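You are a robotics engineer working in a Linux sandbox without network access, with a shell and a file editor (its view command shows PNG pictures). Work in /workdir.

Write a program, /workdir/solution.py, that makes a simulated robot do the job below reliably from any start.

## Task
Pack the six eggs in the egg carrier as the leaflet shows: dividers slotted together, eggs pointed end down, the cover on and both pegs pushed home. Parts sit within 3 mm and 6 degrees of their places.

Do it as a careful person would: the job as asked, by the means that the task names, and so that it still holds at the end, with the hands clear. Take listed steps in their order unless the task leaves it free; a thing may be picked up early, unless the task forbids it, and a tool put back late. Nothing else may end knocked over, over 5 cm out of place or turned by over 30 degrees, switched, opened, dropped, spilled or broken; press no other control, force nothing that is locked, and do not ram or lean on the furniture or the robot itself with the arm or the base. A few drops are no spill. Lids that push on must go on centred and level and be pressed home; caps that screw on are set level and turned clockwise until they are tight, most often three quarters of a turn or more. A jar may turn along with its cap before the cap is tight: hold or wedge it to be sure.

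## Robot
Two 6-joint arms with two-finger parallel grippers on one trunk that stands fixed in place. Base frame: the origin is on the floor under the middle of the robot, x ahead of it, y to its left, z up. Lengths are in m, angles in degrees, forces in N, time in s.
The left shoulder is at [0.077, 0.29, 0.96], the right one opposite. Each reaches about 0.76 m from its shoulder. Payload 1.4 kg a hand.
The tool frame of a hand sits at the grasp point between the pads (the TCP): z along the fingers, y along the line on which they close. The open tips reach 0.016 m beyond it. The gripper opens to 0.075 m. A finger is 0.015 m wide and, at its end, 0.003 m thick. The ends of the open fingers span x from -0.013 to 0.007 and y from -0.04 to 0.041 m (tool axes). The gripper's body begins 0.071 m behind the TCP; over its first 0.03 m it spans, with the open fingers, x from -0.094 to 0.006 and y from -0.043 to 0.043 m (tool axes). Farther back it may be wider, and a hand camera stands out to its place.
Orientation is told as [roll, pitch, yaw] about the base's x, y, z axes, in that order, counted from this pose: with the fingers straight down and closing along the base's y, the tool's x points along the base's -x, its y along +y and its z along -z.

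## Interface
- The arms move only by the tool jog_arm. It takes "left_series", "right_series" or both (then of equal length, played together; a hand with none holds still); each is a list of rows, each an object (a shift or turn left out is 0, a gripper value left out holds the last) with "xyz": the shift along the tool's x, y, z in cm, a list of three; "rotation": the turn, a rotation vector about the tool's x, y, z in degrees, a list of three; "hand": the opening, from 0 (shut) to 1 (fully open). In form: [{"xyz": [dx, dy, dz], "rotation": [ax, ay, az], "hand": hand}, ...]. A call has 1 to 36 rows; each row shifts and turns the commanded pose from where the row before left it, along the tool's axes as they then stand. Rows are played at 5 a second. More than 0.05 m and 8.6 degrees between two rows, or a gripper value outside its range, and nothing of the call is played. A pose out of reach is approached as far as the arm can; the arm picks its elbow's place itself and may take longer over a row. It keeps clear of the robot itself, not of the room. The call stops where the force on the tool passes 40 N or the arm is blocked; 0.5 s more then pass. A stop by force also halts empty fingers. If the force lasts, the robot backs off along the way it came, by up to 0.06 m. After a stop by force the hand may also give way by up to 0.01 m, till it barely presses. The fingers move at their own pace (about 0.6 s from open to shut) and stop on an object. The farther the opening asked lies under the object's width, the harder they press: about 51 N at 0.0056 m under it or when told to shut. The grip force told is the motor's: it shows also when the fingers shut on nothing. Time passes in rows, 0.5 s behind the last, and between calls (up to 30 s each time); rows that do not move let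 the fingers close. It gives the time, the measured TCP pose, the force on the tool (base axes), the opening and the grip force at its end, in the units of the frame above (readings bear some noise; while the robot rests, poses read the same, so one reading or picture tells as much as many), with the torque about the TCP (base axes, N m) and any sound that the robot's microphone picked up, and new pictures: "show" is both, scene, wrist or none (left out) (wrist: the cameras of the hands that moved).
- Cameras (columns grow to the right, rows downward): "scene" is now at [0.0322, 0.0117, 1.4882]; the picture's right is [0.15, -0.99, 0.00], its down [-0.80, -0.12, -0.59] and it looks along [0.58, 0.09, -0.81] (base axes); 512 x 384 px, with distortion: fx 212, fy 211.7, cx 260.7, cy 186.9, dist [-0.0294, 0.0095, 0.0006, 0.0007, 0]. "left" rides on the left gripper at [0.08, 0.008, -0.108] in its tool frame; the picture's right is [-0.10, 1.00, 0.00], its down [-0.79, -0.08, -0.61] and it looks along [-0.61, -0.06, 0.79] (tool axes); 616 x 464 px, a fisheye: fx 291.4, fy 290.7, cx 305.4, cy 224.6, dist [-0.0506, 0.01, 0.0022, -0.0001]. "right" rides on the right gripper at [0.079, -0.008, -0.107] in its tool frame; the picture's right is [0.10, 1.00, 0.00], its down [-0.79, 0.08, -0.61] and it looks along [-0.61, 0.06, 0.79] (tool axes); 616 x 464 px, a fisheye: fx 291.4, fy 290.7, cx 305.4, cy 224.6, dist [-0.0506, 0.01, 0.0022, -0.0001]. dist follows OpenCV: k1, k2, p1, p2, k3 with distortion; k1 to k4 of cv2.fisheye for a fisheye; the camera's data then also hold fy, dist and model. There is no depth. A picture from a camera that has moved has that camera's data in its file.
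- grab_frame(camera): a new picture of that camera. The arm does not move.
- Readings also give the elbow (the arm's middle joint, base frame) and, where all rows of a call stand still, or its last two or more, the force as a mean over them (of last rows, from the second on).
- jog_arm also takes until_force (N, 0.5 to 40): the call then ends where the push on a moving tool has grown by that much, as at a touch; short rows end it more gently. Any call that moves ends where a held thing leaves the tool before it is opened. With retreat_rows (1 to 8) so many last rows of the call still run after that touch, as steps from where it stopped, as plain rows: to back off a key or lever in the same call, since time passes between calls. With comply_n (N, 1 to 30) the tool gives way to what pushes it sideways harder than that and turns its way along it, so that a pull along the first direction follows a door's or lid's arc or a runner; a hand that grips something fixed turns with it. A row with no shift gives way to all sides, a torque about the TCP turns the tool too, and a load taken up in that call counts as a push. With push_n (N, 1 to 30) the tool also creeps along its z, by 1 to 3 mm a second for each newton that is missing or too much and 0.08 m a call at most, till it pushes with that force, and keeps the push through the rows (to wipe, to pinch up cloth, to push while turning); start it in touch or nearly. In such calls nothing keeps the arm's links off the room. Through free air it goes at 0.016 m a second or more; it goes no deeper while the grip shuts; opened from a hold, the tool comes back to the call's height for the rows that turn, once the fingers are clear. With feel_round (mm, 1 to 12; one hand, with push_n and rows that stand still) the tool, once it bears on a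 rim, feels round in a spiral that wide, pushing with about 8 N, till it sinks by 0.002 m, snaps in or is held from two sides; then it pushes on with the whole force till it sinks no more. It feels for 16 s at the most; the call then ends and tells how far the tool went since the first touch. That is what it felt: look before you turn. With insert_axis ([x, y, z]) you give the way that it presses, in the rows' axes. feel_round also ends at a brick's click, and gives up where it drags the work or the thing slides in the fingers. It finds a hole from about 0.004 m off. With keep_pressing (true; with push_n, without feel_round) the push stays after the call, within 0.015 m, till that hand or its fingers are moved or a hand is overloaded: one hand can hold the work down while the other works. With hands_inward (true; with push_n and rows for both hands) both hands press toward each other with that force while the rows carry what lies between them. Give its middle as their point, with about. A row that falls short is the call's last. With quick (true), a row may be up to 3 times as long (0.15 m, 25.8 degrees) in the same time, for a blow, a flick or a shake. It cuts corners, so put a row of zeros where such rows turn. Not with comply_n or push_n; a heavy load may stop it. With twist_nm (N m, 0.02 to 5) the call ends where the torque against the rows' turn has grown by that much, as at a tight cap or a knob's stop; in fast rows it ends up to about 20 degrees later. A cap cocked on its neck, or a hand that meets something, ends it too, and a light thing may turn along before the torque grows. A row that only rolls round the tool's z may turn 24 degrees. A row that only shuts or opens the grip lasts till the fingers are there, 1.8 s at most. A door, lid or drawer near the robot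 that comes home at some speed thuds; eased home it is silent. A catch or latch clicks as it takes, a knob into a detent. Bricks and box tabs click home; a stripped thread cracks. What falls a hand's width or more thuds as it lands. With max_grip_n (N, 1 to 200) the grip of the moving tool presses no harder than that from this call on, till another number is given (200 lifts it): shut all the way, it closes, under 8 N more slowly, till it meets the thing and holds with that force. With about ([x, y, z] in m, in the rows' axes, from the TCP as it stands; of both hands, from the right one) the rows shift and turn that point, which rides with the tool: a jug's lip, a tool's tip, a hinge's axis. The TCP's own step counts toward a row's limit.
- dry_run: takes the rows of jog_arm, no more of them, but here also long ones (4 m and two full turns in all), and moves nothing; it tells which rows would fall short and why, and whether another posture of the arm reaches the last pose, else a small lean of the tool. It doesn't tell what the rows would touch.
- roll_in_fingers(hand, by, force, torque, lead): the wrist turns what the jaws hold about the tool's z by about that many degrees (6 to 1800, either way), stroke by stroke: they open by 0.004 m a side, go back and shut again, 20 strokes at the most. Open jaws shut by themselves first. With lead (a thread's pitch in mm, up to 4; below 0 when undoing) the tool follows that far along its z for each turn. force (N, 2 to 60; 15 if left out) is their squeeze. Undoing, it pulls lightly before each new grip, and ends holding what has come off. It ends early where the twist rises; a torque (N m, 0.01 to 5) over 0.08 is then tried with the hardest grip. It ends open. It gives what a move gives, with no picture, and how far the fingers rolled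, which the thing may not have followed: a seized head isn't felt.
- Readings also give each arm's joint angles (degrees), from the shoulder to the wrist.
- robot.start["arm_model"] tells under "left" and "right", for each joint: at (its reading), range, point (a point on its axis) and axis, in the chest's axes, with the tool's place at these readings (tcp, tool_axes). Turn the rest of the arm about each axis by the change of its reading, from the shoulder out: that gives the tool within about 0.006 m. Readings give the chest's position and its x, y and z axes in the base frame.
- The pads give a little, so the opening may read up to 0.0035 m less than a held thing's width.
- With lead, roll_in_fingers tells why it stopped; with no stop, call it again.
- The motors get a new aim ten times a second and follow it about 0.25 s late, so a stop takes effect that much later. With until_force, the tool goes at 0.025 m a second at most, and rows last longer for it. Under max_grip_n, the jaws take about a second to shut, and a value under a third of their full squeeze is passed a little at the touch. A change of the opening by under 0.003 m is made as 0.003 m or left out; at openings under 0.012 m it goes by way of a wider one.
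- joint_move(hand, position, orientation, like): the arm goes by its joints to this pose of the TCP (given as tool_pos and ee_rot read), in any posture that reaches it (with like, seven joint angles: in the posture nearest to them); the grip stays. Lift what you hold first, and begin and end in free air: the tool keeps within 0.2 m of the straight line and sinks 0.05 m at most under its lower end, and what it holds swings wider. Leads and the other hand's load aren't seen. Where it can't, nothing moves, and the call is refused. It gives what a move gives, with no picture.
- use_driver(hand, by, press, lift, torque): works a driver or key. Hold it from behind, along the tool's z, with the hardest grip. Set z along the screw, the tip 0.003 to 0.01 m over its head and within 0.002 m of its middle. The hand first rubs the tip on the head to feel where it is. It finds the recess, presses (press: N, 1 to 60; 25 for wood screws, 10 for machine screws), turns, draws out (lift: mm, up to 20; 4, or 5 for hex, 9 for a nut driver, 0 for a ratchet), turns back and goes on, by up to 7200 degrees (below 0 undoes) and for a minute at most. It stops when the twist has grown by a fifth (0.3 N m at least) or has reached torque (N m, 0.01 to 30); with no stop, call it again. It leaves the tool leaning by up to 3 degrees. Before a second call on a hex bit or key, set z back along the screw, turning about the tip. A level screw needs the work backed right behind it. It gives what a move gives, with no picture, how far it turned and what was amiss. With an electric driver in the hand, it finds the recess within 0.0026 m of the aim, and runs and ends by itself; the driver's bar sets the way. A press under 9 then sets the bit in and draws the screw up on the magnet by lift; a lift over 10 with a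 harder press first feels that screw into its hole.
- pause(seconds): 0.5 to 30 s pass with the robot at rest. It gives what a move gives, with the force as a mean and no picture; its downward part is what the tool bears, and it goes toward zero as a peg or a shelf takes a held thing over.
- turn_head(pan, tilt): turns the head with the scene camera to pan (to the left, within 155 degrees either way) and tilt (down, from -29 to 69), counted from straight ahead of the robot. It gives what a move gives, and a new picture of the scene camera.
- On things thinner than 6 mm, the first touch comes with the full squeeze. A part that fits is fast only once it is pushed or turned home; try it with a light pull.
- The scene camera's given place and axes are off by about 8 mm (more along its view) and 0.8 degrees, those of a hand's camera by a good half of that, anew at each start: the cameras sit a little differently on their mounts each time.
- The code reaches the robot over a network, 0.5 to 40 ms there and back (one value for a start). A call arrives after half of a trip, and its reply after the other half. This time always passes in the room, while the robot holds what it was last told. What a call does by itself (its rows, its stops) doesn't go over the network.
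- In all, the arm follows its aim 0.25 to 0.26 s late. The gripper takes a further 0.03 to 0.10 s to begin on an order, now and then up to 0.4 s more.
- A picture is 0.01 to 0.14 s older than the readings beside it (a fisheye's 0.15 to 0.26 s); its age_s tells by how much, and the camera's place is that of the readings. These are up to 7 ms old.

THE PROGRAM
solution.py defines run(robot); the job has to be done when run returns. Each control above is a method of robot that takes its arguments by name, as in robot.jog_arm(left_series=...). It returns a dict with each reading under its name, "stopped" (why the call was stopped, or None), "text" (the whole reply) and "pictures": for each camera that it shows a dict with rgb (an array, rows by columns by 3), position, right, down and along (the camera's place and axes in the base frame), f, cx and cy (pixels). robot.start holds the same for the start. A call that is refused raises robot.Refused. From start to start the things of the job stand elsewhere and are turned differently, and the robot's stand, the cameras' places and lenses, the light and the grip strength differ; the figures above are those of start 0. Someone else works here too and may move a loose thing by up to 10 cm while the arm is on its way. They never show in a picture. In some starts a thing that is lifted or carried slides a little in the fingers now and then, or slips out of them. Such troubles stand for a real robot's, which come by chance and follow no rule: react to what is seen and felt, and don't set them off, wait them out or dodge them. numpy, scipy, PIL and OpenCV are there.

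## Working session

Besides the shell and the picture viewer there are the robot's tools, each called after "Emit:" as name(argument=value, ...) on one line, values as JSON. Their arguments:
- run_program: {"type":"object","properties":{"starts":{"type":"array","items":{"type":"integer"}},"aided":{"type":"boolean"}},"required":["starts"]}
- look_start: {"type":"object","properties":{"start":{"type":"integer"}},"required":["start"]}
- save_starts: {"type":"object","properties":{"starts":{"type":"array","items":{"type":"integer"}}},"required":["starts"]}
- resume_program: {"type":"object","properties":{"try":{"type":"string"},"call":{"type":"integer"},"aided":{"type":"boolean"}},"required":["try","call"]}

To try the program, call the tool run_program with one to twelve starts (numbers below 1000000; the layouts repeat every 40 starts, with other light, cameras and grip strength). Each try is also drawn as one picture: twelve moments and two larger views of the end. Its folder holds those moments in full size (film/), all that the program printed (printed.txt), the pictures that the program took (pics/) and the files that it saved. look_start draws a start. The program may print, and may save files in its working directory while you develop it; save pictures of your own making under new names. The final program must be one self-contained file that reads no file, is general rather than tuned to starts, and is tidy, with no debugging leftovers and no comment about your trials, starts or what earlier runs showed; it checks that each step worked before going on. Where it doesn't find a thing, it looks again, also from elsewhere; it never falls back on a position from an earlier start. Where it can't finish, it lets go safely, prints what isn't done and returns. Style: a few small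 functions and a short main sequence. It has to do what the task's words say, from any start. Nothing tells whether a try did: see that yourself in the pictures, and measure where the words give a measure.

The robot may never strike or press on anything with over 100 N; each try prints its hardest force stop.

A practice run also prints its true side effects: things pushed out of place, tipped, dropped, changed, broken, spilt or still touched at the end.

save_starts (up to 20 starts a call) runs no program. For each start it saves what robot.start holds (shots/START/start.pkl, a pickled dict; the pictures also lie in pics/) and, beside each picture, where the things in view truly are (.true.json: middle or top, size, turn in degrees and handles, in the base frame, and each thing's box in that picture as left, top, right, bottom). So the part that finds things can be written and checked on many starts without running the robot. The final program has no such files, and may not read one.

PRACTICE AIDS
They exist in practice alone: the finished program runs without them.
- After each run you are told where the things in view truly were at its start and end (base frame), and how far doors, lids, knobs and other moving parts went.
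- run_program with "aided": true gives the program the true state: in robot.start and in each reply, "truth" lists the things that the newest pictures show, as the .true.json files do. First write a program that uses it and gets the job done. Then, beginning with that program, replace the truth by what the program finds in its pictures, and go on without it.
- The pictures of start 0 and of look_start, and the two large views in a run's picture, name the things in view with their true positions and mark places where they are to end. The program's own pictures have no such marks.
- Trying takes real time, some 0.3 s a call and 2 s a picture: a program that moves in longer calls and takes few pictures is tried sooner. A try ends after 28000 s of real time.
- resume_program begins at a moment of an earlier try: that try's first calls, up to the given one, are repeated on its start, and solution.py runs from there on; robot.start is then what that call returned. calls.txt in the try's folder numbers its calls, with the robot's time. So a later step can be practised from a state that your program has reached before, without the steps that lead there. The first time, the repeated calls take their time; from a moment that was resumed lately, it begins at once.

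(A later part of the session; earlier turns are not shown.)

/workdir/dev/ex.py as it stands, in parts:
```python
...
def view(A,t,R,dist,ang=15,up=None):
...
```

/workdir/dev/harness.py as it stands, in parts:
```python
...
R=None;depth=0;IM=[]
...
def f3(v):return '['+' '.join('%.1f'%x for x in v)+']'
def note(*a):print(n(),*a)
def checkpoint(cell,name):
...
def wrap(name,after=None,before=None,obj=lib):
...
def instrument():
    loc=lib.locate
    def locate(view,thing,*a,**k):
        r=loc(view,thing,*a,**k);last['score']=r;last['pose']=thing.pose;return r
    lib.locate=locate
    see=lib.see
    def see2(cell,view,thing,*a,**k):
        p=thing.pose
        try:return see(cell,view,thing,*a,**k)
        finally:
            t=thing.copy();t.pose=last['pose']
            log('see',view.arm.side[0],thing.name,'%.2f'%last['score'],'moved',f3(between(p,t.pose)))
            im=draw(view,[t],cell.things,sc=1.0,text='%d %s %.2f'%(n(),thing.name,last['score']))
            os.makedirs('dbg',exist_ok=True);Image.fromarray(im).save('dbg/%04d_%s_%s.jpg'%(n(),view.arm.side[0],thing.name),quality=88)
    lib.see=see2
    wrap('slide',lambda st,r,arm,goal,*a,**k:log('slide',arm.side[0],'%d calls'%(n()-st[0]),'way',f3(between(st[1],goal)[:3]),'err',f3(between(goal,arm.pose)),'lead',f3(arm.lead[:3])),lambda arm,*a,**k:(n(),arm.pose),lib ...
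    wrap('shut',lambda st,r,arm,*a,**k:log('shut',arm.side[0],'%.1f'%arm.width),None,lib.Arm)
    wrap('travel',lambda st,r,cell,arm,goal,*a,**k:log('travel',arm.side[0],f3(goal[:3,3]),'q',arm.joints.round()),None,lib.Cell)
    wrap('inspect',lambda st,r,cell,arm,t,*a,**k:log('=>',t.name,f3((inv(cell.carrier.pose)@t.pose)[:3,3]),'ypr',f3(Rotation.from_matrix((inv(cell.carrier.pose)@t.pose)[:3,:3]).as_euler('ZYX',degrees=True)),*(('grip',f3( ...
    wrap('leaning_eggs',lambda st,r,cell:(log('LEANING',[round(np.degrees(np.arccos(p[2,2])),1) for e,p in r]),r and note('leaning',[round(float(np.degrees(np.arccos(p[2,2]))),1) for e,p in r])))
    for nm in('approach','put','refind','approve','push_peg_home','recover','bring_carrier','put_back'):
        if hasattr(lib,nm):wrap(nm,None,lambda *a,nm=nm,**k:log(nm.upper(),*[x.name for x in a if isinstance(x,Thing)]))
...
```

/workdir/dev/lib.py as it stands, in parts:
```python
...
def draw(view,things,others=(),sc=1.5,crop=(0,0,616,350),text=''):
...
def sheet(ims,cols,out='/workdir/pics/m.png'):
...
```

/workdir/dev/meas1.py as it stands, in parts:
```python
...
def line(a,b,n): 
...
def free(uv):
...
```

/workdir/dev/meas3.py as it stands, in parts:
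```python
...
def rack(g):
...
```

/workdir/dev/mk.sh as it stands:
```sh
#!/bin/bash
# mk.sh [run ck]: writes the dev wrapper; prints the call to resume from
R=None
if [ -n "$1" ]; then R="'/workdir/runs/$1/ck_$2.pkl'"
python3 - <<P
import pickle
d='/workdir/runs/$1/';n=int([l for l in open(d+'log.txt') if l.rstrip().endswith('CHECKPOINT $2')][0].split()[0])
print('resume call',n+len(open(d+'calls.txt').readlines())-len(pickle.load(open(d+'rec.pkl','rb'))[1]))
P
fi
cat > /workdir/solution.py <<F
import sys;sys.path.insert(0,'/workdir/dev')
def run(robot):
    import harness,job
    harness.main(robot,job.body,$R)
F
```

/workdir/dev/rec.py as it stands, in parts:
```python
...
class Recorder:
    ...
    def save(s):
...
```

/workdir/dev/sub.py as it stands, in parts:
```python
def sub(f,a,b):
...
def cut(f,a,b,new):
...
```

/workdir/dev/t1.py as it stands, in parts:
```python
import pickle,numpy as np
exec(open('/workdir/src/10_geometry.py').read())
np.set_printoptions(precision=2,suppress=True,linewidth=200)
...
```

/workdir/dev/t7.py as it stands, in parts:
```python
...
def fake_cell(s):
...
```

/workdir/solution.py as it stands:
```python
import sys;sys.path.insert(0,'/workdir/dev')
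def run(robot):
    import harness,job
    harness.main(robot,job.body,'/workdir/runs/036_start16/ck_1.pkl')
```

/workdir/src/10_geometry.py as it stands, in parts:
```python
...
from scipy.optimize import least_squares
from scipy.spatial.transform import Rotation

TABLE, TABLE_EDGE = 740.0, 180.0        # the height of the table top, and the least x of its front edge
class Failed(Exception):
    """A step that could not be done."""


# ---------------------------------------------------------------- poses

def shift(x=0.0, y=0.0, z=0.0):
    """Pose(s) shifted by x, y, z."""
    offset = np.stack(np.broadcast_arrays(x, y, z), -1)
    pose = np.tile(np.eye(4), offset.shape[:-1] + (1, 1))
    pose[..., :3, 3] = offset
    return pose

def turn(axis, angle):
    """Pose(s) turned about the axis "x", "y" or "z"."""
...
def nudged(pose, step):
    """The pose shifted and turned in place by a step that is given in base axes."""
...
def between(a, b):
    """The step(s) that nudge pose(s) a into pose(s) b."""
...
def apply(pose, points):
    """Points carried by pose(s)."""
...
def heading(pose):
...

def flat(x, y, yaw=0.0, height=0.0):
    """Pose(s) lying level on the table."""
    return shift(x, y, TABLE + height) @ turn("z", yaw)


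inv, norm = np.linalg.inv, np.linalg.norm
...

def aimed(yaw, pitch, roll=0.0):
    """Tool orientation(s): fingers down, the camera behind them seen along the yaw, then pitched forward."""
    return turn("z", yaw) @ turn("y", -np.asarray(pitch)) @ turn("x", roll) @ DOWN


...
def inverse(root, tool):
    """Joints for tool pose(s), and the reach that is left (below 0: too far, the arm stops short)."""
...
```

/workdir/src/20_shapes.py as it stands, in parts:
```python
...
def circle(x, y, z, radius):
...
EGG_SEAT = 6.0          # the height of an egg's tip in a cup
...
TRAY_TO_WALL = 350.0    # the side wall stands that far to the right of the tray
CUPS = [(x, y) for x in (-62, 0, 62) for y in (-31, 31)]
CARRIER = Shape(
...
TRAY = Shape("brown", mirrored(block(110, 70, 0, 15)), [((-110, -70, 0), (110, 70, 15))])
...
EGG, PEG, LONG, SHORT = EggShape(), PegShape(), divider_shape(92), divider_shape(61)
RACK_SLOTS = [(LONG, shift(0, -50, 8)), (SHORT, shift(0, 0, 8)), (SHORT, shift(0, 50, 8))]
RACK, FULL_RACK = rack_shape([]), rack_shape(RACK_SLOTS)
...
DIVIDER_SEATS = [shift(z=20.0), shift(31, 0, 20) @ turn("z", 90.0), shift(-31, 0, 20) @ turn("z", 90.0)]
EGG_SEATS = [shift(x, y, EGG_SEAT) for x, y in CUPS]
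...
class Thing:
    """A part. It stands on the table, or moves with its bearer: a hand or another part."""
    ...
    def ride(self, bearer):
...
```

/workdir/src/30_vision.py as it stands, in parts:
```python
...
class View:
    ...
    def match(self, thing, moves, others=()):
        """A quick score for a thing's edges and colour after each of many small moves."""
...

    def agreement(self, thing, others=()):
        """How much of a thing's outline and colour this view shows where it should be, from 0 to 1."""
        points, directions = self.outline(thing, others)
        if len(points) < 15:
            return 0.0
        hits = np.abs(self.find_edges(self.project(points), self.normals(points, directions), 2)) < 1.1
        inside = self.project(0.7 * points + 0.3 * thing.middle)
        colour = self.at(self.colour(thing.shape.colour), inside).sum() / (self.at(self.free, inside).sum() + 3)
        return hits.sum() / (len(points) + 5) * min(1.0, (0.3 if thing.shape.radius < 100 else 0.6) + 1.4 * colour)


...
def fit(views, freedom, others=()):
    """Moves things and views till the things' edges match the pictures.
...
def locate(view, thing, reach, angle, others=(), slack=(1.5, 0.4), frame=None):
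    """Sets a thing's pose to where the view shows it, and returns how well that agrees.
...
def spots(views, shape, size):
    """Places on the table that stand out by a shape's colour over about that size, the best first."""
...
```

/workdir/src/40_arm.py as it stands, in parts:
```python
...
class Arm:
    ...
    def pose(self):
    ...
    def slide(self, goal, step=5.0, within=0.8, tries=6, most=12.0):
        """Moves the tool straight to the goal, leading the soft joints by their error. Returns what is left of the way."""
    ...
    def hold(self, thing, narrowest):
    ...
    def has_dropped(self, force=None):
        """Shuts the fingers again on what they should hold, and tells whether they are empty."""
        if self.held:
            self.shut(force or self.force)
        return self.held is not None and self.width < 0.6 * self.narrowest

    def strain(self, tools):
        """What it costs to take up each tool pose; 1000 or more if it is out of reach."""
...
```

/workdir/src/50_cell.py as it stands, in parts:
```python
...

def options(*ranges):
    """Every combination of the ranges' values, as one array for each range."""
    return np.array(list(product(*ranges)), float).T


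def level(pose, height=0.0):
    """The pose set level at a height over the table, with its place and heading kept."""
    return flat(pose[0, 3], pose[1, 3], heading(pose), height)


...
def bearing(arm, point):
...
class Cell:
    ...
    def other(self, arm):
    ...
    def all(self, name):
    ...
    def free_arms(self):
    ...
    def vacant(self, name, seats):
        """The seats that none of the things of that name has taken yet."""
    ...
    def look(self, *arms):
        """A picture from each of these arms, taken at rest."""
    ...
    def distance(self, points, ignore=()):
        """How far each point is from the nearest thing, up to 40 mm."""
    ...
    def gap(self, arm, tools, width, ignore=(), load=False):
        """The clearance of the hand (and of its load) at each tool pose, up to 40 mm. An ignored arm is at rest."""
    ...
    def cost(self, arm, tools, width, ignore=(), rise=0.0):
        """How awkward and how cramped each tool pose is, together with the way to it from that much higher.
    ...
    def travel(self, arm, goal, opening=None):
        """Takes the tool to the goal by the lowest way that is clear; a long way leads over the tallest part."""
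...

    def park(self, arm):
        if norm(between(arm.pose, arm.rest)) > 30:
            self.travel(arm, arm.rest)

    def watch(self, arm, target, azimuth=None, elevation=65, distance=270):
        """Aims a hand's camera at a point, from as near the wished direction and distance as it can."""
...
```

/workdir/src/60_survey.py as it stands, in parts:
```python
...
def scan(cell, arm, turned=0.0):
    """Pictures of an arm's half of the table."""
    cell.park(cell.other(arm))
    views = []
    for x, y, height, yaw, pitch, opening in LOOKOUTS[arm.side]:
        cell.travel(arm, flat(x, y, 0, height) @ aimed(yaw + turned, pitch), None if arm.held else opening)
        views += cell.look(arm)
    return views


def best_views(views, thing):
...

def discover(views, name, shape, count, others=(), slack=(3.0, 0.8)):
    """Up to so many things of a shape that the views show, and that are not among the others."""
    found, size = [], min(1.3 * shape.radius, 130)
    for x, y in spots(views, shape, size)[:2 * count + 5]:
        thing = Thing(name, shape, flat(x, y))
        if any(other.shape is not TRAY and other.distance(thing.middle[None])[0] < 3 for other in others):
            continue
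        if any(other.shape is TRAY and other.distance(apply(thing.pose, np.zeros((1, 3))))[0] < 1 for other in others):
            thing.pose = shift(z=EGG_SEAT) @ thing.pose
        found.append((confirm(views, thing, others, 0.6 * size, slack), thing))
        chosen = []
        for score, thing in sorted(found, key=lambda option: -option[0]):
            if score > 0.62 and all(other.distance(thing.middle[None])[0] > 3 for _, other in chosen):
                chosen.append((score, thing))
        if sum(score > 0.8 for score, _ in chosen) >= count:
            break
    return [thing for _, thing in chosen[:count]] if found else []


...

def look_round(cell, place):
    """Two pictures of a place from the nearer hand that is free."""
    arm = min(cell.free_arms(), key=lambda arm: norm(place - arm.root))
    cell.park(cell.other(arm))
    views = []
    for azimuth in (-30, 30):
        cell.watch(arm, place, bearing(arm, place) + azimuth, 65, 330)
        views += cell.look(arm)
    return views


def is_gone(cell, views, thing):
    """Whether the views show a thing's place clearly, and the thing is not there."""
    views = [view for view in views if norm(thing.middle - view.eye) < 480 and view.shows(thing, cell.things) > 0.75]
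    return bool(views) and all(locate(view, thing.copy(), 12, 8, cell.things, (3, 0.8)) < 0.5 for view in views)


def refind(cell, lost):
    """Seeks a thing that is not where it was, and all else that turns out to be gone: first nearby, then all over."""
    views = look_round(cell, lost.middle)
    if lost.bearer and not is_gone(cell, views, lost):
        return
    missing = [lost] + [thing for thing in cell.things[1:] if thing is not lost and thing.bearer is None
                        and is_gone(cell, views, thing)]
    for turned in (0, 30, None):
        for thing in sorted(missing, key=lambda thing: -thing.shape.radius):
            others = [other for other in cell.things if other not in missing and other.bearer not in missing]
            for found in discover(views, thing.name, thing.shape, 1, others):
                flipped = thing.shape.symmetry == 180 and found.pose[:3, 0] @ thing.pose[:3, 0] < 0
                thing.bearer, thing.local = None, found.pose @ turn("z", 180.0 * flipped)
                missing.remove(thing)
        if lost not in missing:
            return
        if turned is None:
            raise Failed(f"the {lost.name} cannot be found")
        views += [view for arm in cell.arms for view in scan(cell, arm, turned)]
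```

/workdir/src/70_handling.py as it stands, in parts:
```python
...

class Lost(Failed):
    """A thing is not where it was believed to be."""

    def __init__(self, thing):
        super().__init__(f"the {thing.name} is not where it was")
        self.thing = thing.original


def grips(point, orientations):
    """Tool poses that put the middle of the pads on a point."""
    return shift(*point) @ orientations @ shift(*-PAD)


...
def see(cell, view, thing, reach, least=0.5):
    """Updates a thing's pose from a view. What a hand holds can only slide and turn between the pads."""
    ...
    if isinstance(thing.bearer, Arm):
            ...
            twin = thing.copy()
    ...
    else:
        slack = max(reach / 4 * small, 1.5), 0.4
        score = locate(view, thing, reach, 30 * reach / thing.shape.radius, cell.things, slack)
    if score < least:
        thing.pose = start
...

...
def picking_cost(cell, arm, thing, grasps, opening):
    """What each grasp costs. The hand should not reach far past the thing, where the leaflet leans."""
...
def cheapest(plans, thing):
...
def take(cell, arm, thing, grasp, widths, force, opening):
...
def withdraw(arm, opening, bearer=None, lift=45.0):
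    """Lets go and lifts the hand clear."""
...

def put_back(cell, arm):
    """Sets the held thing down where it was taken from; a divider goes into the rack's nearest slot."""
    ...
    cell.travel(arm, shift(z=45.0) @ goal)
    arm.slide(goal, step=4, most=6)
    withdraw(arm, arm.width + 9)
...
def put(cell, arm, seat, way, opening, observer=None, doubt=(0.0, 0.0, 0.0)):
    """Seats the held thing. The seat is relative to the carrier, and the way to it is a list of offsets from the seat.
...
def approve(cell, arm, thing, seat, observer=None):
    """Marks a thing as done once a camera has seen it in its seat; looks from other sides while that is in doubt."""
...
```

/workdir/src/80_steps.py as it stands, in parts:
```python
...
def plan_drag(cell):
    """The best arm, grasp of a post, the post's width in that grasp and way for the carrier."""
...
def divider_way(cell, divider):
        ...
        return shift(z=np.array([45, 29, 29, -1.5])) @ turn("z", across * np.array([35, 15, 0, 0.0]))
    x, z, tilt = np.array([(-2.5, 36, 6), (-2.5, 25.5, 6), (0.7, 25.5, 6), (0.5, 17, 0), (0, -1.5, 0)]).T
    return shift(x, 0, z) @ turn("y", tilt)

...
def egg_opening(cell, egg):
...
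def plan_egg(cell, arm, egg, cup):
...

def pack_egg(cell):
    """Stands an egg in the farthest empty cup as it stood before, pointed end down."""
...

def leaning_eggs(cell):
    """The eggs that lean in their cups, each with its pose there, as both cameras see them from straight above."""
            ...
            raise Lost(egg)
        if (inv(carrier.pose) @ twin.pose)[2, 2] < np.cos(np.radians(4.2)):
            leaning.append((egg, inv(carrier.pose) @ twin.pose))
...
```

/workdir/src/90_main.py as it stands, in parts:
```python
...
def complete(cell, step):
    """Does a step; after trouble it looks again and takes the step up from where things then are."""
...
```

```bash
cd /workdir; cp -r src dev/src_042; cat dev/lib.py dev/p1.py dev/sub.py; sed -n 1,40p dev/t7.py; cat dev/fin.py
```

```text
import glob,pickle,time,json,sys,os
from PIL import Image
exec(''.join(open(f).read() for f in sorted(glob.glob('/workdir/src/*.py'))),globals())
np.set_printoptions(precision=2,suppress=True,linewidth=200)
class Fake:
    def __init__(s,start):s.start=start
def draw(view,things,others=(),sc=1.5,crop=(0,0,616,350),text=''):
    im=cv2.resize(view.rgb,None,fx=sc,fy=sc,interpolation=cv2.INTER_CUBIC)
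    im=255*np.clip(im/(view.arm.white.mean()*1.45 if view.arm.white is not None else 255),0,1)**.8
    im*=cv2.resize(view.free,(im.shape[1],im.shape[0]),interpolation=0)[...,None]*.25+.75;im=im.astype(np.uint8);allp=[]
    for t in things:
        P,D=view.outline(t,others)
        if len(P)==0:continue
        uv=view.project(P);o=view.find_edges(uv,view.normals(P,D),2);allp.append(uv)
        for (u,v),e in zip(uv,o):cv2.circle(im,(int((u+.5)*sc*4-2),int((v+.5)*sc*4-2)),4,(0,255,0) if abs(e)<1.1 else (0,120,255),-1,cv2.LINE_AA,2)
    if crop is None:
        c=allp[0].mean(0);crop=(c[0]-75,c[1]-55,c[0]+75,c[1]+55)
    im=np.ascontiguousarray(im[max(0,int(crop[1]*sc)):int(crop[3]*sc),max(0,int(crop[0]*sc)):int(crop[2]*sc)][::-1,::-1])
    cv2.putText(im,text,(3,14),0,.45,(255,255,0));return im
def sheet(ims,cols,out='/workdir/pics/m.png'):
    h=max(i.shape[0] for i in ims);w=max(i.shape[1] for i in ims)
    W=np.zeros((h*((len(ims)+cols-1)//cols),w*cols,3),np.uint8)
    for i,m in enumerate(ims): W[(i//cols)*h:(i//cols)*h+m.shape[0],(i%cols)*w:(i%cols)*w+m.shape[1]]=m
    Image.fromarray(W).save(out)
from rec import *
from truth import things as truth
def views_of(folder):
    """All views of a recorded run, without re-running the program."""
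    r=Replay(folder);cell=Cell(r);V=[]
    while r.n<len(r.log):
        n,k,d=r.log[r.n];d=getattr(r,n)(**k)
        if 'left_width' in d:cell.left.read(d);cell.right.read(d)
        for c,p in d['pictures'].items():
            a=getattr(cell,c);V.append(View(a,p,cell.other(a)));V[-1].n=r.n
    return cell,V
def prep(folder):
    cell,V=views_of(folder)
    for a,W in((cell.left,V[:4]),(cell.right,V[4:8])):a.white=measure_table_colour(W);fit_mount(a,W)
    for v in V:v.refresh()
    return cell,V
"""p1.py layouts: plans of the whole job, without the robot"""
from t7 import *
def pit(tool):return np.degrees(np.arccos(-tool[2,2]))
for s in map(int,sys.argv[1:]):
    cell=fake_cell(s);C=cell.carrier;cell.wall=cell.tray.middle[1]-350;cell.rack.shape=RACK;r=[];t0=time.time()
    C.pose=plan_drag(cell)[3][-1]
    for (shape,_),seat in zip(RACK_SLOTS,DIVIDER_SEATS):cell.things.append(Thing('divider',shape,seat,C))
    for n in range(6):
        cup=max(cell.vacant("egg",EGG_SEATS),key=lambda cup:norm((C.pose@cup)[:3,3]-cell.right.root));loose=cell.loose('egg')
        eggs={arm:min(loose,key=lambda egg:norm(egg.middle-arm.root)+norm(egg.middle-C.middle)) for arm in cell.arms}
        c,arm,g,seat=min((plan_egg(cell,a,e,cup) for a,e in eggs.items()),key=lambda p:p[0]);e=eggs[arm]
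        r.append('%s%.0f p%.0f g%.1f'%(arm.side[0],c,pit(g),cell.gap(arm,(C.pose@seat@g)[None],51,[e,cell.other(arm)])[0]));e.bearer,e.local,e.seated=C,seat,True
    rg=[]
    for e in cell.all('egg'):
        e.seated=False;rg.append('%.0f'%min(plan_egg(cell,a,e,e.local)[0] for a in cell.arms));e.seated=True
    print(s,*r,'| again',*rg,'%.0fs'%(time.time()-t0),sep='  ',flush=True)
def sub(f,a,b):
    f='/workdir/'+f;s=open(f).read();assert s.count(a)==1,(f,a,s.count(a));open(f,'w').write(s.replace(a,b))
def cut(f,a,b,new):
    f='/workdir/'+f;s=open(f).read();i=s.index(a);j=s.index(b,i+1) if b else len(s);open(f,'w').write(s[:i]+new+s[j:])
from t5 import *
st=pickle.load(open('/workdir/shots/0/start.pkl','rb'))
def fake_cell(s):
    cell=Cell(Fake(st));cell.things+=true_things(s);cell.carrier,cell.cover,cell.rack,cell.tray=cell.things[1:5]
    for a,y in((cell.left,420),(cell.right,-320)):a.joints=inverse(a.root,flat(260,y,0,250)@aimed(0,10))[0]
    return cell
if __name__=='__main__':
 for s in range(40):
    cell=fake_cell(s);t=time.time()
    try:arm,g,w,P=plan_drag(cell)
    except Failed as e:print(s,e);continue
    o=CARRIER.points[CARRIER.points[:,2]<45]+(0,0,5);gp=cell.distance(apply(P,o),[cell.carrier]).min(1)
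    print(s,len(cell.things),arm.side,w,'pitch %.0f'%np.degrees(np.arccos(-g[2,2])),P[0,:2,3],'%.0f'%heading(P[0]),P[-1,:2,3],'%.0f'%heading(P[-1]),'gap0 %.0f min %.0f'%(gp[0],gp.min()),'strain %.1f'%arm.strain(P@g).max(),'hand %.0f'%cell.gap(arm,P@g,w+26,[cell.carrier]).min(),'%.1fs'%(time.time()-t))
"""fin.py RUN..: the last true pose of each part relative to the carrier (worst errors), and the troubles"""
from lib import *
for run in sys.argv[1:]:
    d=f'/workdir/runs/{run}/'
    if not os.path.exists(d+'rec.pkl'):print(run,'no record');continue
    st,log=pickle.load(open(d+'rec.pkl','rb'));last={}
    seats={'brown egg':[(x,y,34) for x,y in CUPS],'long divider':[(0,0,32)],'short divider':[(31,0,32),(-31,0,32)],'carrier cover':[(0,0,72)],'locking peg':[(96,0,88),(-96,0,88)]};ref=None
    for i,(n,k,r) in enumerate(log):
        T=r.get('truth') or [];C=[t for t in T if t['name']=='egg carrier']
        if not C:continue
        C=flat(*np.array(C[0]['centre'][:2])*1000,C[0]['yaw'])
        if ref is not None and C[:3,0]@ref<0:C=C@turn('z',180.)
        ref=C[:3,0]
        for t in T:
            p=apply(inv(C),np.array([t['centre']])*1000)[0]
            for s in seats.get(t['name'],[]):
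                if norm(p-s)<14:last[t['name'],s]=(norm(p-s),t['tilt'])
    out=[]
    for nm,S in seats.items():out.append(nm.split()[0][:5]+' '+' '.join('%.0f/%s'%last[nm,s] if (nm,s) in last else '-' for s in S))
    print(run[4:],len(log),' | '.join(out))
```

```bash
cd /workdir; cat > /tmp/e.py <<'EOF'
import sys;sys.path.insert(0,'/workdir/dev')
from sub import *
sub('src/10_geometry.py','from scipy.spatial','from scipy.sparse.csgraph import dijkstra\nfrom scipy.spatial')
sub('src/10_geometry.py','''def flat(x''','''def tilt(pose):
    return np.degrees(np.arccos(np.clip(pose[..., 2, 2], -1, 1)))


def flat(x''')
sub('src/10_geometry.py','''def aimed(''','''def options(*ranges):
    """Every combination of the ranges' values, as one array for each range."""
    return np.array(list(product(*ranges)), float).T


def aimed(''')
cut('src/50_cell.py','def options(','def level(','')
sub('src/20_shapes.py','CUPS = [','TRAY_CUPS = [(x, y) for x in (-75, 0, 75) for y in (-37.5, 37.5)]\nCUPS = [')
sub('src/40_arm.py','self.width < 0.6 * self.narrowest','self.width < self.narrowest')
sub('src/30_vision.py','def agreement(self, thing, others=()):','def agreement(self, thing, others=(), within=1.1):')
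sub('src/30_vision.py','directions), 2)) < 1.1','directions), 2)) < within')
sub('src/50_cell.py','''    def park(self''','''    def low_way(self, arm, goal):
        """Tool poses that take the held thing to the goal round the taller things, as near the ground as it can stay."""
        centre = arm.held.local @ shift(*arm.held.shape.middle)
        start, end = arm.pose @ centre, goal @ centre
        ends = np.array([start[:2, 3], end[:2, 3]])
        places = np.r_[ends, options(*map(np.arange, ends.min(0) - 130, ends.max(0) + 130, (12, 12))).T]
        apart, way = norm(places[:, None] - places, axis=-1), between(start, end)
        poses = np.array([nudged(start, way * share) for share in apart[0] / (apart[0] + apart[1] + 1e-9)])
        poses[:, :3, 3] = np.c_[places, np.full(len(places), TABLE + 44)]
        tools, blocked = poses @ inv(centre), np.ones(len(places), bool)
        for lift in range(7, 141, 7):
            blocked[blocked] = self.gap(arm, tools[blocked], arm.width, load=True) < 8
            poses[blocked, 2, 3] = TABLE + 44 + lift
            tools = poses @ inv(centre)
        costs = np.maximum(poses[:, 2, 3] - TABLE - 44, 8) + arm.strain(tools) + np.maximum(270 - places[:, 0], 0) / 4
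        before = dijkstra((apart < 18) * apart * (costs + costs[:, None]), indices=1, return_predecessors=True)[1]
        route = [0]
        while route[-1] != 1:
            route.append(before[route[-1]])
        heights = np.pad(poses[route, 2, 3], 1, "edge")
        poses[route, 2, 3] = np.max([heights[:-2], heights[1:-1], heights[2:]], 0)
        return np.r_[poses[route] @ inv(centre), [goal]]

    def park(self''')
# finding
cut('src/60_survey.py','def discover(','        chosen = []','''def confirm_fallen(views, egg, others, reach, slack):
    """Like confirm, for an egg that may lie or lean in any way and at any height."""
    pair, middle, found = best_views(views, egg)[:2], egg.middle, []
    across, seen_from = np.arange(-reach, reach + 1, reach / 7), pair[1].pose
    moves = shift(*options(across, across, np.arange(21, 70, 4) + TABLE - middle[2]))
    for yaw, lean in [(0, 0), *product(range(0, 360, 45), (30, 60)), *product(range(0, 360, 30), (99,))]:
        egg.pose = shift(*middle) @ turn("z", yaw) @ turn("y", lean) @ turn("z", -yaw) @ shift(*-EGG.middle)
        egg.pose = moves[sum(view.match(egg, moves, others) for view in pair).argmax()] @ egg.pose
        centre = egg.pose @ shift(*EGG.middle)
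        fit(pair, {egg: (centre, np.array([4, 4, 4, 15, 15, 0.01])), pair[1]: (centre, np.repeat(slack, 3) / 2)}, others)
        scores = [np.mean([view.agreement(egg, others, within) for view in pair]) for within in (1.1, 0.6, 0.3)]
        found.append((sum(scores), scores[0], egg.pose))
        pair[1].pose = seen_from
    _, score, egg.pose = max(found, key=lambda option: option[0])
    return score


def discover(views, name, shape, count, others=(), slack=(3.0, 0.8), judge=confirm):
    """Up to so many things of a shape that the views show, and that are not among the others."""
    found, size = [], min(1.3 * shape.radius, 130)
    things = [Thing(name, shape, flat(x, y)) for x, y in spots(views, shape, size)]
    things = [thing for thing in things
              if all(other.shape is TRAY or other.distance(thing.middle[None])[0] > 3 for other in others)]
    for thing in things[:2 * count + 5]:
        if any(other.shape is TRAY and other.distance(apply(thing.pose, np.zeros((1, 3))))[0] < 1 for other in others):
            thing.pose = shift(z=EGG_SEAT) @ thing.pose
        found.append((judge(views, thing, others, 0.6 * size, slack), thing))
''')
cut('src/60_survey.py','def look_round(','def is_gone','''def look_round(cell, place, elevation=65, distance=330):
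    """Two pictures of a place from the nearer hand that is free."""
    arm = min(cell.free_arms(), key=lambda arm: norm(place - arm.root))
    cell.park(cell.other(arm))
    views = []
    for azimuth in (-35, 35):
        cell.watch(arm, place, bearing(arm, place) + azimuth, elevation, distance)
        views += cell.look(arm)
    return views


def examine_egg(cell, egg):
    """Sees from near how an egg has come to rest, and whether that is in the carrier."""
    egg.ride(None)
    if confirm_fallen(look_round(cell, egg.middle, 60, 190), egg, cell.things, 14, (3.0, 0.1)) < 0.5:
        raise Lost(egg)
    if (np.abs((inv(cell.carrier.pose) @ shift(*egg.middle))[:2, 3]) < (102, 69)).all():
        egg.ride(cell.carrier)


''')
sub('src/60_survey.py','''            for found in discover(views, thing.name, thing.shape, 1, others):''','''            judge = confirm_fallen if thing.shape is EGG else confirm
            for found in discover(views, thing.name, thing.shape, 1, others, judge=judge):''')
sub('src/60_survey.py','''                missing.remove(thing)
''','''                missing.remove(thing)
                if thing.shape is EGG:
                    examine_egg(cell, thing)
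''')
# Lost goes to the top
cut('src/70_handling.py','class Lost(','def grips(','')
sub('src/10_geometry.py','''    """A step that could not be done."""

''','''    """A step that could not be done."""


class Lost(Failed):
    """A thing is not where it was believed to be."""

    def __init__(self, thing):
        super().__init__(f"the {thing.name} is not where it was")
        self.thing = thing.original

''')
sub('src/70_handling.py','''    else:
        slack = max(reach / 4 * small, 1.5), 0.4
''','''    elif thing.shape is EGG:
        score = locate(view, thing, reach, 0, cell.things, (max(reach / 4, 1.5), 0.4), shift(*middle))
    else:
        slack = max(reach / 4 * small, 1.5), 0.4
''')
cut('src/70_handling.py','def put_back(','    arm.slide(goal, step=4, most=6)','''def carry(cell, arm, goal):
    """Takes the held thing to where the tool is at the goal. An egg stays low, where a fall would not break it."""
    cell.park(cell.other(arm))
    if arm.held.shape is not EGG or norm(between(arm.pose, goal)[:2]) < 30:
        return cell.travel(arm, goal)
    for tool in cell.low_way(arm, goal):
        arm.slide(tool, step=22, tries=0)


def put_back(cell, arm):
    """Sets the held thing down where it was taken from; a divider goes into the rack's nearest slot."""
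    thing = arm.held
    bearer, place = (cell.rack, RACK_SLOTS[0][1]) if thing.name == "divider" else thing.origin
    goal = Thing(thing.name, thing.shape, place, bearer).pose @ inv(thing.local)
    carry(cell, arm, shift(z=45.0) @ goal)
''')
sub('src/70_handling.py','''    cell.park(cell.other(arm))
    cell.travel(arm, shift(z=15.0) @ cell.carrier.pose''','''    carry(cell, arm, shift(z=15.0) @ cell.carrier.pose''')
sub('src/80_steps.py','''    x, z, tilt = np.array([(-2.5, 36, 6), (-2.5, 25.5, 6), (0.7, 25.5, 6), (0.5, 17, 0), (0, -1.5, 0)]).T
    return shift(x, 0, z) @ turn("y", tilt)''','''    x, z, lean = np.array([(-2.5, 36, 6), (-2.5, 25.5, 6), (0.7, 25.5, 6), (0.5, 17, 0), (0, -1.5, 0)]).T
    return shift(x, 0, z) @ turn("y", lean)''')
cut('src/80_steps.py','def pack_egg(','def leaning_eggs','''def take_egg(cell, arm, egg, grasp):
    take(cell, arm, egg, grasp, (38, 51), 24, egg_opening(cell, egg))
    arm.slide(shift(z=18.0) @ arm.pose, step=7, tries=0)


def plan_turning(cell, arm, egg):
    """A grasp round a fallen egg's waist, and the tool's pose over an empty cup of the tray that rights it most."""
    waist, pitches = egg.pose @ shift(z=26.0), range(-30, 51, 10)
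    tools = grips(waist[:3, 3], aimed(*options(bearing(arm, egg.middle) + np.arange(-100, 101, 10), pitches)))
    grasps = inv(egg.pose) @ tools
    costs = picking_cost(cell, arm, egg, grasps, egg_opening(cell, egg)) + 150 * grasps[:, 2, 1] ** 2
    cups = apply(cell.tray.pose, np.c_[TRAY_CUPS, np.full(6, 26 + EGG_SEAT)])
    cups = cups[cell.distance(cups, [egg, cell.tray]) > 25]
    ends = np.concatenate([grips(cup, aimed(*options(bearing(arm, cup) + np.arange(-60, 61, 30), pitches))) for cup in cups])
    costs = costs + cell.cost(arm, ends, 60, [egg], 40)[:, None] + tilt(ends[:, None] @ inv(grasps)) / 2
    end, grasp = np.unravel_index(costs.argmin(), costs.shape)
    return costs.min(), arm, grasps[grasp], ends[end] @ inv(grasps[grasp])


def turn_egg(cell, egg):
    """Takes a fallen egg back to the tray, and stands it there as upright as one move can."""
    arm, grasp, place = cheapest([plan_turning(cell, arm, egg) for arm in cell.arms], egg)
    take_egg(cell, arm, egg, grasp)
    egg.origin = None, place
    put_back(cell, arm)
    examine_egg(cell, egg)


def next_egg(cell, cup):
    """The egg that is easiest to put in a cup, and its plan. One that lies too far over is righted first."""
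    for _ in range(5):
        loose = [egg for egg in cell.loose("egg") if egg.bearer] or cell.loose("egg")
        eggs = {arm: min(loose, key=lambda egg: norm(egg.middle - arm.root) + norm(egg.middle - cell.carrier.middle))
                for arm in [arm for arm in cell.arms if arm.held] or cell.arms}
        plan = min((plan_egg(cell, arm, egg, cup) for arm, egg in eggs.items()), key=lambda plan: plan[0])
        arm, egg = plan[1], eggs[plan[1]]
        if arm.held or tilt(egg.pose) < 8 or (tilt(egg.pose) < 45 and plan[0] < 60):
            return egg, plan
        turn_egg(cell, egg)
    raise Failed("an egg cannot be stood upright")


def pack_egg(cell):
    """Stands an egg in the farthest empty cup as it stood before, pointed end down."""
    cup = max(cell.vacant("egg", EGG_SEATS), key=lambda cup: norm((cell.carrier.pose @ cup)[:3, 3] - cell.right.root))
    egg, plan = next_egg(cell, cup)
    arm, grasp, seat = cheapest([plan], egg)
    if not arm.held:
        take_egg(cell, arm, egg, grasp)
    put(cell, arm, seat, shift(z=np.array([33, 12, 0.0])), 51)
    approve(cell, arm, egg, seat)


''')
sub('src/80_steps.py','if (inv(carrier.pose) @ twin.pose)[2, 2] < np.cos(np.radians(4.2)):','if tilt(inv(carrier.pose) @ twin.pose) > 4.2:')
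EOF
python3 /tmp/e.py
cat > dev/p2.py <<'EOF'
"""p2.py layouts: low ways of the eggs, without the robot"""
from t7 import *
ims=[]
for s in map(int,sys.argv[1:]):
    cell=fake_cell(s);C=cell.carrier;cell.wall=cell.tray.middle[1]-350;cell.rack.shape=RACK;r=[];t0=time.time()
    C.pose=plan_drag(cell)[3][-1]
    for (shape,_),seat in zip(RACK_SLOTS,DIVIDER_SEATS):cell.things.append(Thing('divider',shape,seat,C))
    im=np.full((420,560,3),255,np.uint8);px=lambda p:(int(280-(p[1]+60)*.8),int(420-(p[0]-130)*.8))
    for t in cell.things:
        for p in apply(t.pose,t.shape.points[::1 if t.shape is not EGG else 20]):cv2.circle(im,px(p),0,(120,120,120))
    for n in range(6):
        cup=max(cell.vacant("egg",EGG_SEATS),key=lambda cup:norm((C.pose@cup)[:3,3]-cell.right.root))
        e,(c,arm,g,seat)=next_egg(cell,cup);q=arm.joints
        arm.joints=inverse(arm.root,e.pose@g)[0];arm.hold(e,38);arm.width=42;arm.joints=inverse(arm.root,shift(z=18.)@arm.pose)[0]
        t1=time.time();W=cell.low_way(arm,shift(z=48.)@C.pose@seat@g);t1=time.time()-t1;tip=(W@e.local)[:,:3,3]-(0,0,TABLE)
        d=norm(np.diff(tip,axis=0),axis=1);r.append('%s n%d L%.0f hi%.0f z%.0f g%.0f s%.0f %.0fs'%(arm.side[0],len(W),d.sum(),d[tip[1:,2]>30].sum(),tip[:,2].max(),cell.gap(arm,W,42,load=True).min(),arm.strain(W).max(),t1))
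        for a,b in zip(tip,tip[1:]):cv2.line(im,px(a),px(b),(255,0,0) if b[2]>30 else (0,150,0),1)
        arm.held=None;arm.joints=q;arm.width=75;e.bearer,e.local,e.seated=C,seat,True
    print(s,*r,sep=' | ',flush=True);ims.append(im)
sheet(ims,2)
EOF
python3 dev/p2.py 0 5 16 20
```

```text
0 | l n30 L415 hi212 z57 g10 s8 4s | r n33 L457 hi239 z57 g8 s1 4s | r n21 L279 hi122 z57 g8 s2 3s | r n23 L311 hi121 z57 g8 s1 3s | r n30 L439 hi129 z57 g10 s1 4s | r n24 L354 hi129 z57 g10 s1 4s
5 | r n27 L383 hi206 z57 g9 s15 4s | r n30 L422 hi211 z57 g8 s1 4s | r n35 L473 hi127 z57 g9 s1 5s | r n23 L306 hi128 z57 g8 s1 3s | r n35 L514 hi122 z57 g10 s1 4s | r n43 L556 hi118 z57 g8 s1 4s
16 | l n32 L442 hi247 z57 g8 s1 5s | l n27 L395 hi215 z57 g11 s1 6s | l n28 L399 hi127 z57 g8 s1 5s | l n22 L313 hi210 z57 g9 s1 6s | l n23 L327 hi122 z57 g11 s1 5s | r n23 L343 hi125 z57 g8 s2 4s
20 | r n27 L383 hi206 z57 g9 s15 5s | r n30 L422 hi211 z57 g8 s1 5s | r n35 L473 hi127 z57 g9 s1 5s | r n24 L322 hi125 z64 g9 s1 3s | r n30 L443 hi128 z57 g9 s1 5s | r n25 L357 hi119 z57 g10 s1 3s
```

View /workdir/pics/m.png

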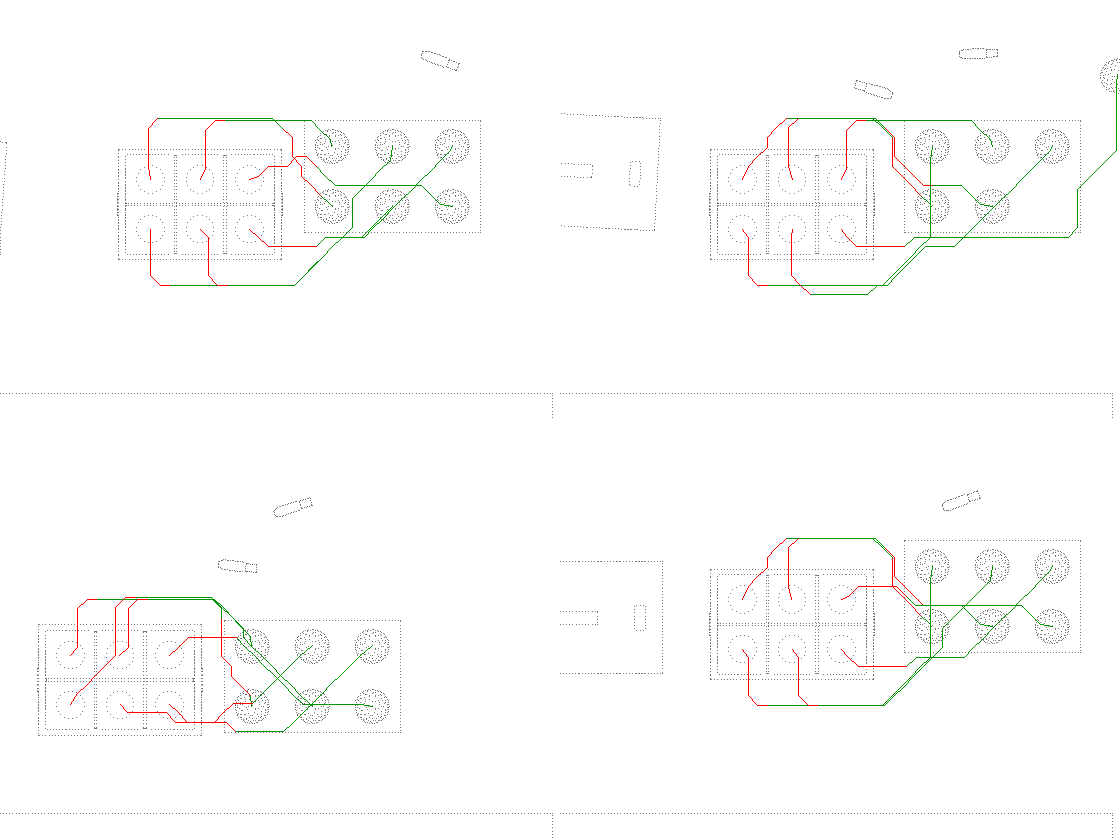

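```bash
cd /workdir; python3 - <<'EOF'
import sys;sys.path.insert(0,'/workdir/dev')
from sub import *
sub('dev/harness.py',"    for nm in('approach',","""    def fallen(st,r,views,egg,others,*a):
        T=[t for t in (R.log[-1][2].get('truth') or []) if 'brown' in t['name']]
        t=min(T,key=lambda t:norm(np.array(t['centre'])*1000-egg.middle)) if T else {}
        log('FALLEN %.2f'%r,f3(egg.middle),'tilt %.0f to %.0f'%(tilt(egg.pose),np.degrees(np.arctan2(egg.pose[1,2],egg.pose[0,2]))),'true',t.get('centre'),t.get('tilt'),t.get('yaw'))
        for i,v in enumerate(best_views(views,egg)[:2]):
            os.makedirs('dbg',exist_ok=True);Image.fromarray(draw(v,[egg],others,sc=1.0,text='%d fallen %.2f'%(n(),r))).save('dbg/%04d_%d_fallen.jpg'%(n(),i),quality=88)
    wrap('confirm_fallen',fallen)
    wrap('turn_egg',None,lambda cell,e:(log('TURN_EGG %.0f'%tilt(e.pose)),note('turn egg %.0f'%tilt(e.pose))))
    sl=lib.Arm.slide
    def quiet(*a,**k):
        global log
        keep,log=log,lambda *a:None
        try:return car(*a,**k)
        finally:log=keep
    car=lib.carry;lib.carry=quiet
    wrap('carry',lambda st,r,cell,arm,goal:log('carry',arm.side[0],'%d calls'%(n()-st),'err',f3(between(goal,arm.pose))),lambda *a:n())
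    for nm in('approach',""")
EOF
cat > dev/job.py <<'EOF'
import lib,harness as H
from lib import *
def body(robot,cell):
    arm=cell.right
    for i,az in enumerate((0,90,180,270)):
        egg=min([e for e in cell.loose('egg')],key=lambda e:norm(e.middle-arm.root))
        g=grips((0,0,31),aimed(bearing(arm,egg.middle)-heading(egg.pose),22))@shift(-1.5,0,-3.0)
        lib.take_egg(cell,arm,egg,g)
        t=cell.tray.middle
        goal=flat(t[0]-10,t[1]-190,0,6)@shift(z=22.)@turn('z',az)@turn('y',14.)@turn('z',-az)@shift(z=-22.)@grips((0,0,31),aimed(0,22))@shift(-1.5,0,-3.0)
        lib.carry(cell,arm,goal);withdraw(arm,75);egg.pose=level(egg.pose)
        H.checkpoint(cell,'d%d'%i)
        rest=[e for e in cell.loose('egg') if e is not egg]
        for e in rest:e.seated=True
        H.log('#####',az)
        try:
            lib.refind(cell,egg);lib.complete(cell,lib.pack_egg)
        except Failed as e:print(e);break
        for e in rest:e.seated=False
    cell.park(arm)
EOF
dev/mk.sh 036_start18 5
```

```text
resume call 414
```

Emit:
resume_program(try="036_start18", call=414, aided=true)

```text
start 18: the program ran to its end; ended at 1454 s after 1127 calls; force stops 0; side effects: none; picture: runs/043_start18/film.png
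truly, at the start (base frame, m): egg carrier middle [0.487, 0.13, 0.791], turned 5.0 degrees; long divider middle [0.46, 0.44, 0.76], turned -90.0 degrees; short divider middle [0.51, 0.44, 0.76], turned -90.0 degrees; short divider middle [0.56, 0.44, 0.76], turned -90.0 degrees; brown egg middle [0.298, -0.075, 0.774], turned -90.0 degrees; brown egg middle [0.451, -0.029, 0.768], turned -9.0 degrees; brown egg middle [0.298, -0.15, 0.774], turned -90.0 degrees; brown egg middle [0.373, -0.15, 0.774], turned -90.0 degrees; brown egg middle [0.297, -0.225, 0.774], turned -90.0 degrees; brown egg middle [0.372, -0.225, 0.774], turned -90.0 degrees; carrier cover middle [0.336, 0.414, 0.768], turned -79.0 degrees; locking peg middle [0.526, -0.134, 0.75], turned 37.0 degrees; locking peg middle [0.452, -0.225, 0.75], turned -109.0 degrees
truly, at the end (base frame, m): egg carrier middle [0.337, 0.112, 0.791], turned 89.0 degrees; long divider middle [0.337, 0.112, 0.772], turned 89.0 degrees; short divider middle [0.337, 0.144, 0.772], turned -1.0 degrees; short divider middle [0.337, 0.082, 0.772], turned -1.0 degrees; brown egg middle [0.368, 0.112, 0.774], turned -95.0 degrees; brown egg middle [0.451, -0.029, 0.768], turned -9.0 degrees; brown egg middle [0.306, 0.175, 0.774], turned 41.0 degrees; brown egg middle [0.373, -0.15, 0.774], turned -90.0 degrees; brown egg middle [0.369, 0.174, 0.774], turned -111.0 degrees; brown egg middle [0.306, 0.113, 0.774], turned 11.0 degrees; carrier cover middle [0.336, 0.414, 0.768], turned -79.0 degrees; locking peg middle [0.526, -0.134, 0.75], turned 37.0 degrees; locking peg middle [0.472, -0.127, 0.75], turned -114.0 degrees
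58 turn egg 101
319 turn egg 97
603 turn egg 97
687 turn egg 56
935 turn egg 85
cpu 129
```

```bash
cd /workdir; grep -E "FALLEN|TURN|####|carry|shut|FAIL|APPROVE" runs/043_start18/log.txt | sed 's/  */ /g' | cut -c1-150; python3 dev/dbg.py 043_start18 3 0-130:fallen
```

```text
 21 shut r 41.6
 37 carry r 13 calls err [2.0 0.0 2.2 -0.1 -0.1 -0.1]
 46 ##### 0
 52 FALLEN 0.92 [365.9 -343.6 758.4] tilt 102 to -6 true [0.364, -0.34, 0.762] 99 -93.0
 58 FALLEN 0.93 [367.7 -342.7 758.8] tilt 101 to -5 true [0.364, -0.34, 0.762] 99 -93.0
 58 TURN_EGG 101
 87 shut r 41.6
 116 carry r 26 calls err [-0.7 -1.1 -0.8 -0.0 -0.3 0.0]
 149 FALLEN 0.83 [376.8 -72.8 774.8] tilt 22 to 10 true [0.375, -0.075, 0.775] 26 -95.0
 172 shut l 42.0
 206 carry l 31 calls err [0.1 0.5 -0.2 0.0 -0.4 -0.2]
 242 APPROVE egg
 277 shut r 42.0
 298 carry r 18 calls err [1.0 0.0 0.2 0.1 -0.2 0.0]
 307 ##### 90
 313 FALLEN 0.94 [319.6 -304.0 759.9] tilt 100 to 94 true [0.32, -0.302, 0.762] 99 172.0
 319 FALLEN 0.94 [322.6 -301.4 759.2] tilt 97 to 95 true [0.32, -0.302, 0.762] 99 172.0
 319 TURN_EGG 97
 348 shut r 41.6
 377 carry r 26 calls err [-1.6 -1.1 -4.3 -0.4 0.9 0.1]
 409 FALLEN 0.93 [299.0 -152.0 774.9] tilt 18 to -120 true [0.297, -0.152, 0.774] 18 53.0
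 445 shut r 42.0
 481 carry r 33 calls err [-0.0 1.4 -1.5 -0.3 -0.1 0.1]
 529 APPROVE egg
 551 shut r 42.0
 582 carry r 28 calls err [0.4 -0.9 0.9 0.0 -0.2 -0.2]
 591 ##### 180
 597 FALLEN 0.93 [283.6 -340.1 759.9] tilt 101 to -179 true [0.285, -0.338, 0.762] 99 -81.0
 603 FALLEN 0.94 [286.0 -339.5 759.6] tilt 97 to -179 true [0.285, -0.338, 0.762] 99 -81.0
 603 TURN_EGG 97
 633 shut r 41.6
 654 carry r 18 calls err [0.8 -0.6 -0.4 -0.3 0.3 -0.1]
 687 FALLEN 0.94 [300.8 -155.3 776.6] tilt 56 to -94 true [0.299, -0.155, 0.777] 61 -19.0
 687 TURN_EGG 56
 725 shut r 41.6
 738 carry r 10 calls err [1.4 -0.2 0.3 0.1 -0.1 -0.1]
 768 FALLEN 0.87 [299.4 -224.5 774.0] tilt 2 to -162 true [0.297, -0.225, 0.774] 2 -50.0
 794 shut r 42.0
 834 carry r 37 calls err [-0.8 -2.9 -6.7 -0.7 0.4 -0.2]
 876 APPROVE egg
 899 shut r 41.6
 914 carry r 12 calls err [1.0 0.0 1.8 -0.1 -0.3 0.2]
 923 ##### 270
 929 FALLEN 0.94 [322.4 -372.7 758.7] tilt 98 to -87 true [0.322, -0.369, 0.761] 84 -146.0
 935 FALLEN 0.91 [325.1 -373.3 758.3] tilt 85 to -91 true [0.322, -0.369, 0.761] 84 -146.0
 935 TURN_EGG 85
 958 shut r 41.6
 990 carry r 29 calls err [-1.7 0.9 0.3 -0.0 -0.1 0.4]
1023 FALLEN 0.86 [379.4 -73.0 774.7] tilt 39 to 13 true [0.377, -0.076, 0.776] 41 -13.0
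1058 shut r 41.6
1079 carry r 18 calls err [-1.1 -3.2 -5.7 -0.4 0.3 -0.1]
1124 APPROVE egg
4
```

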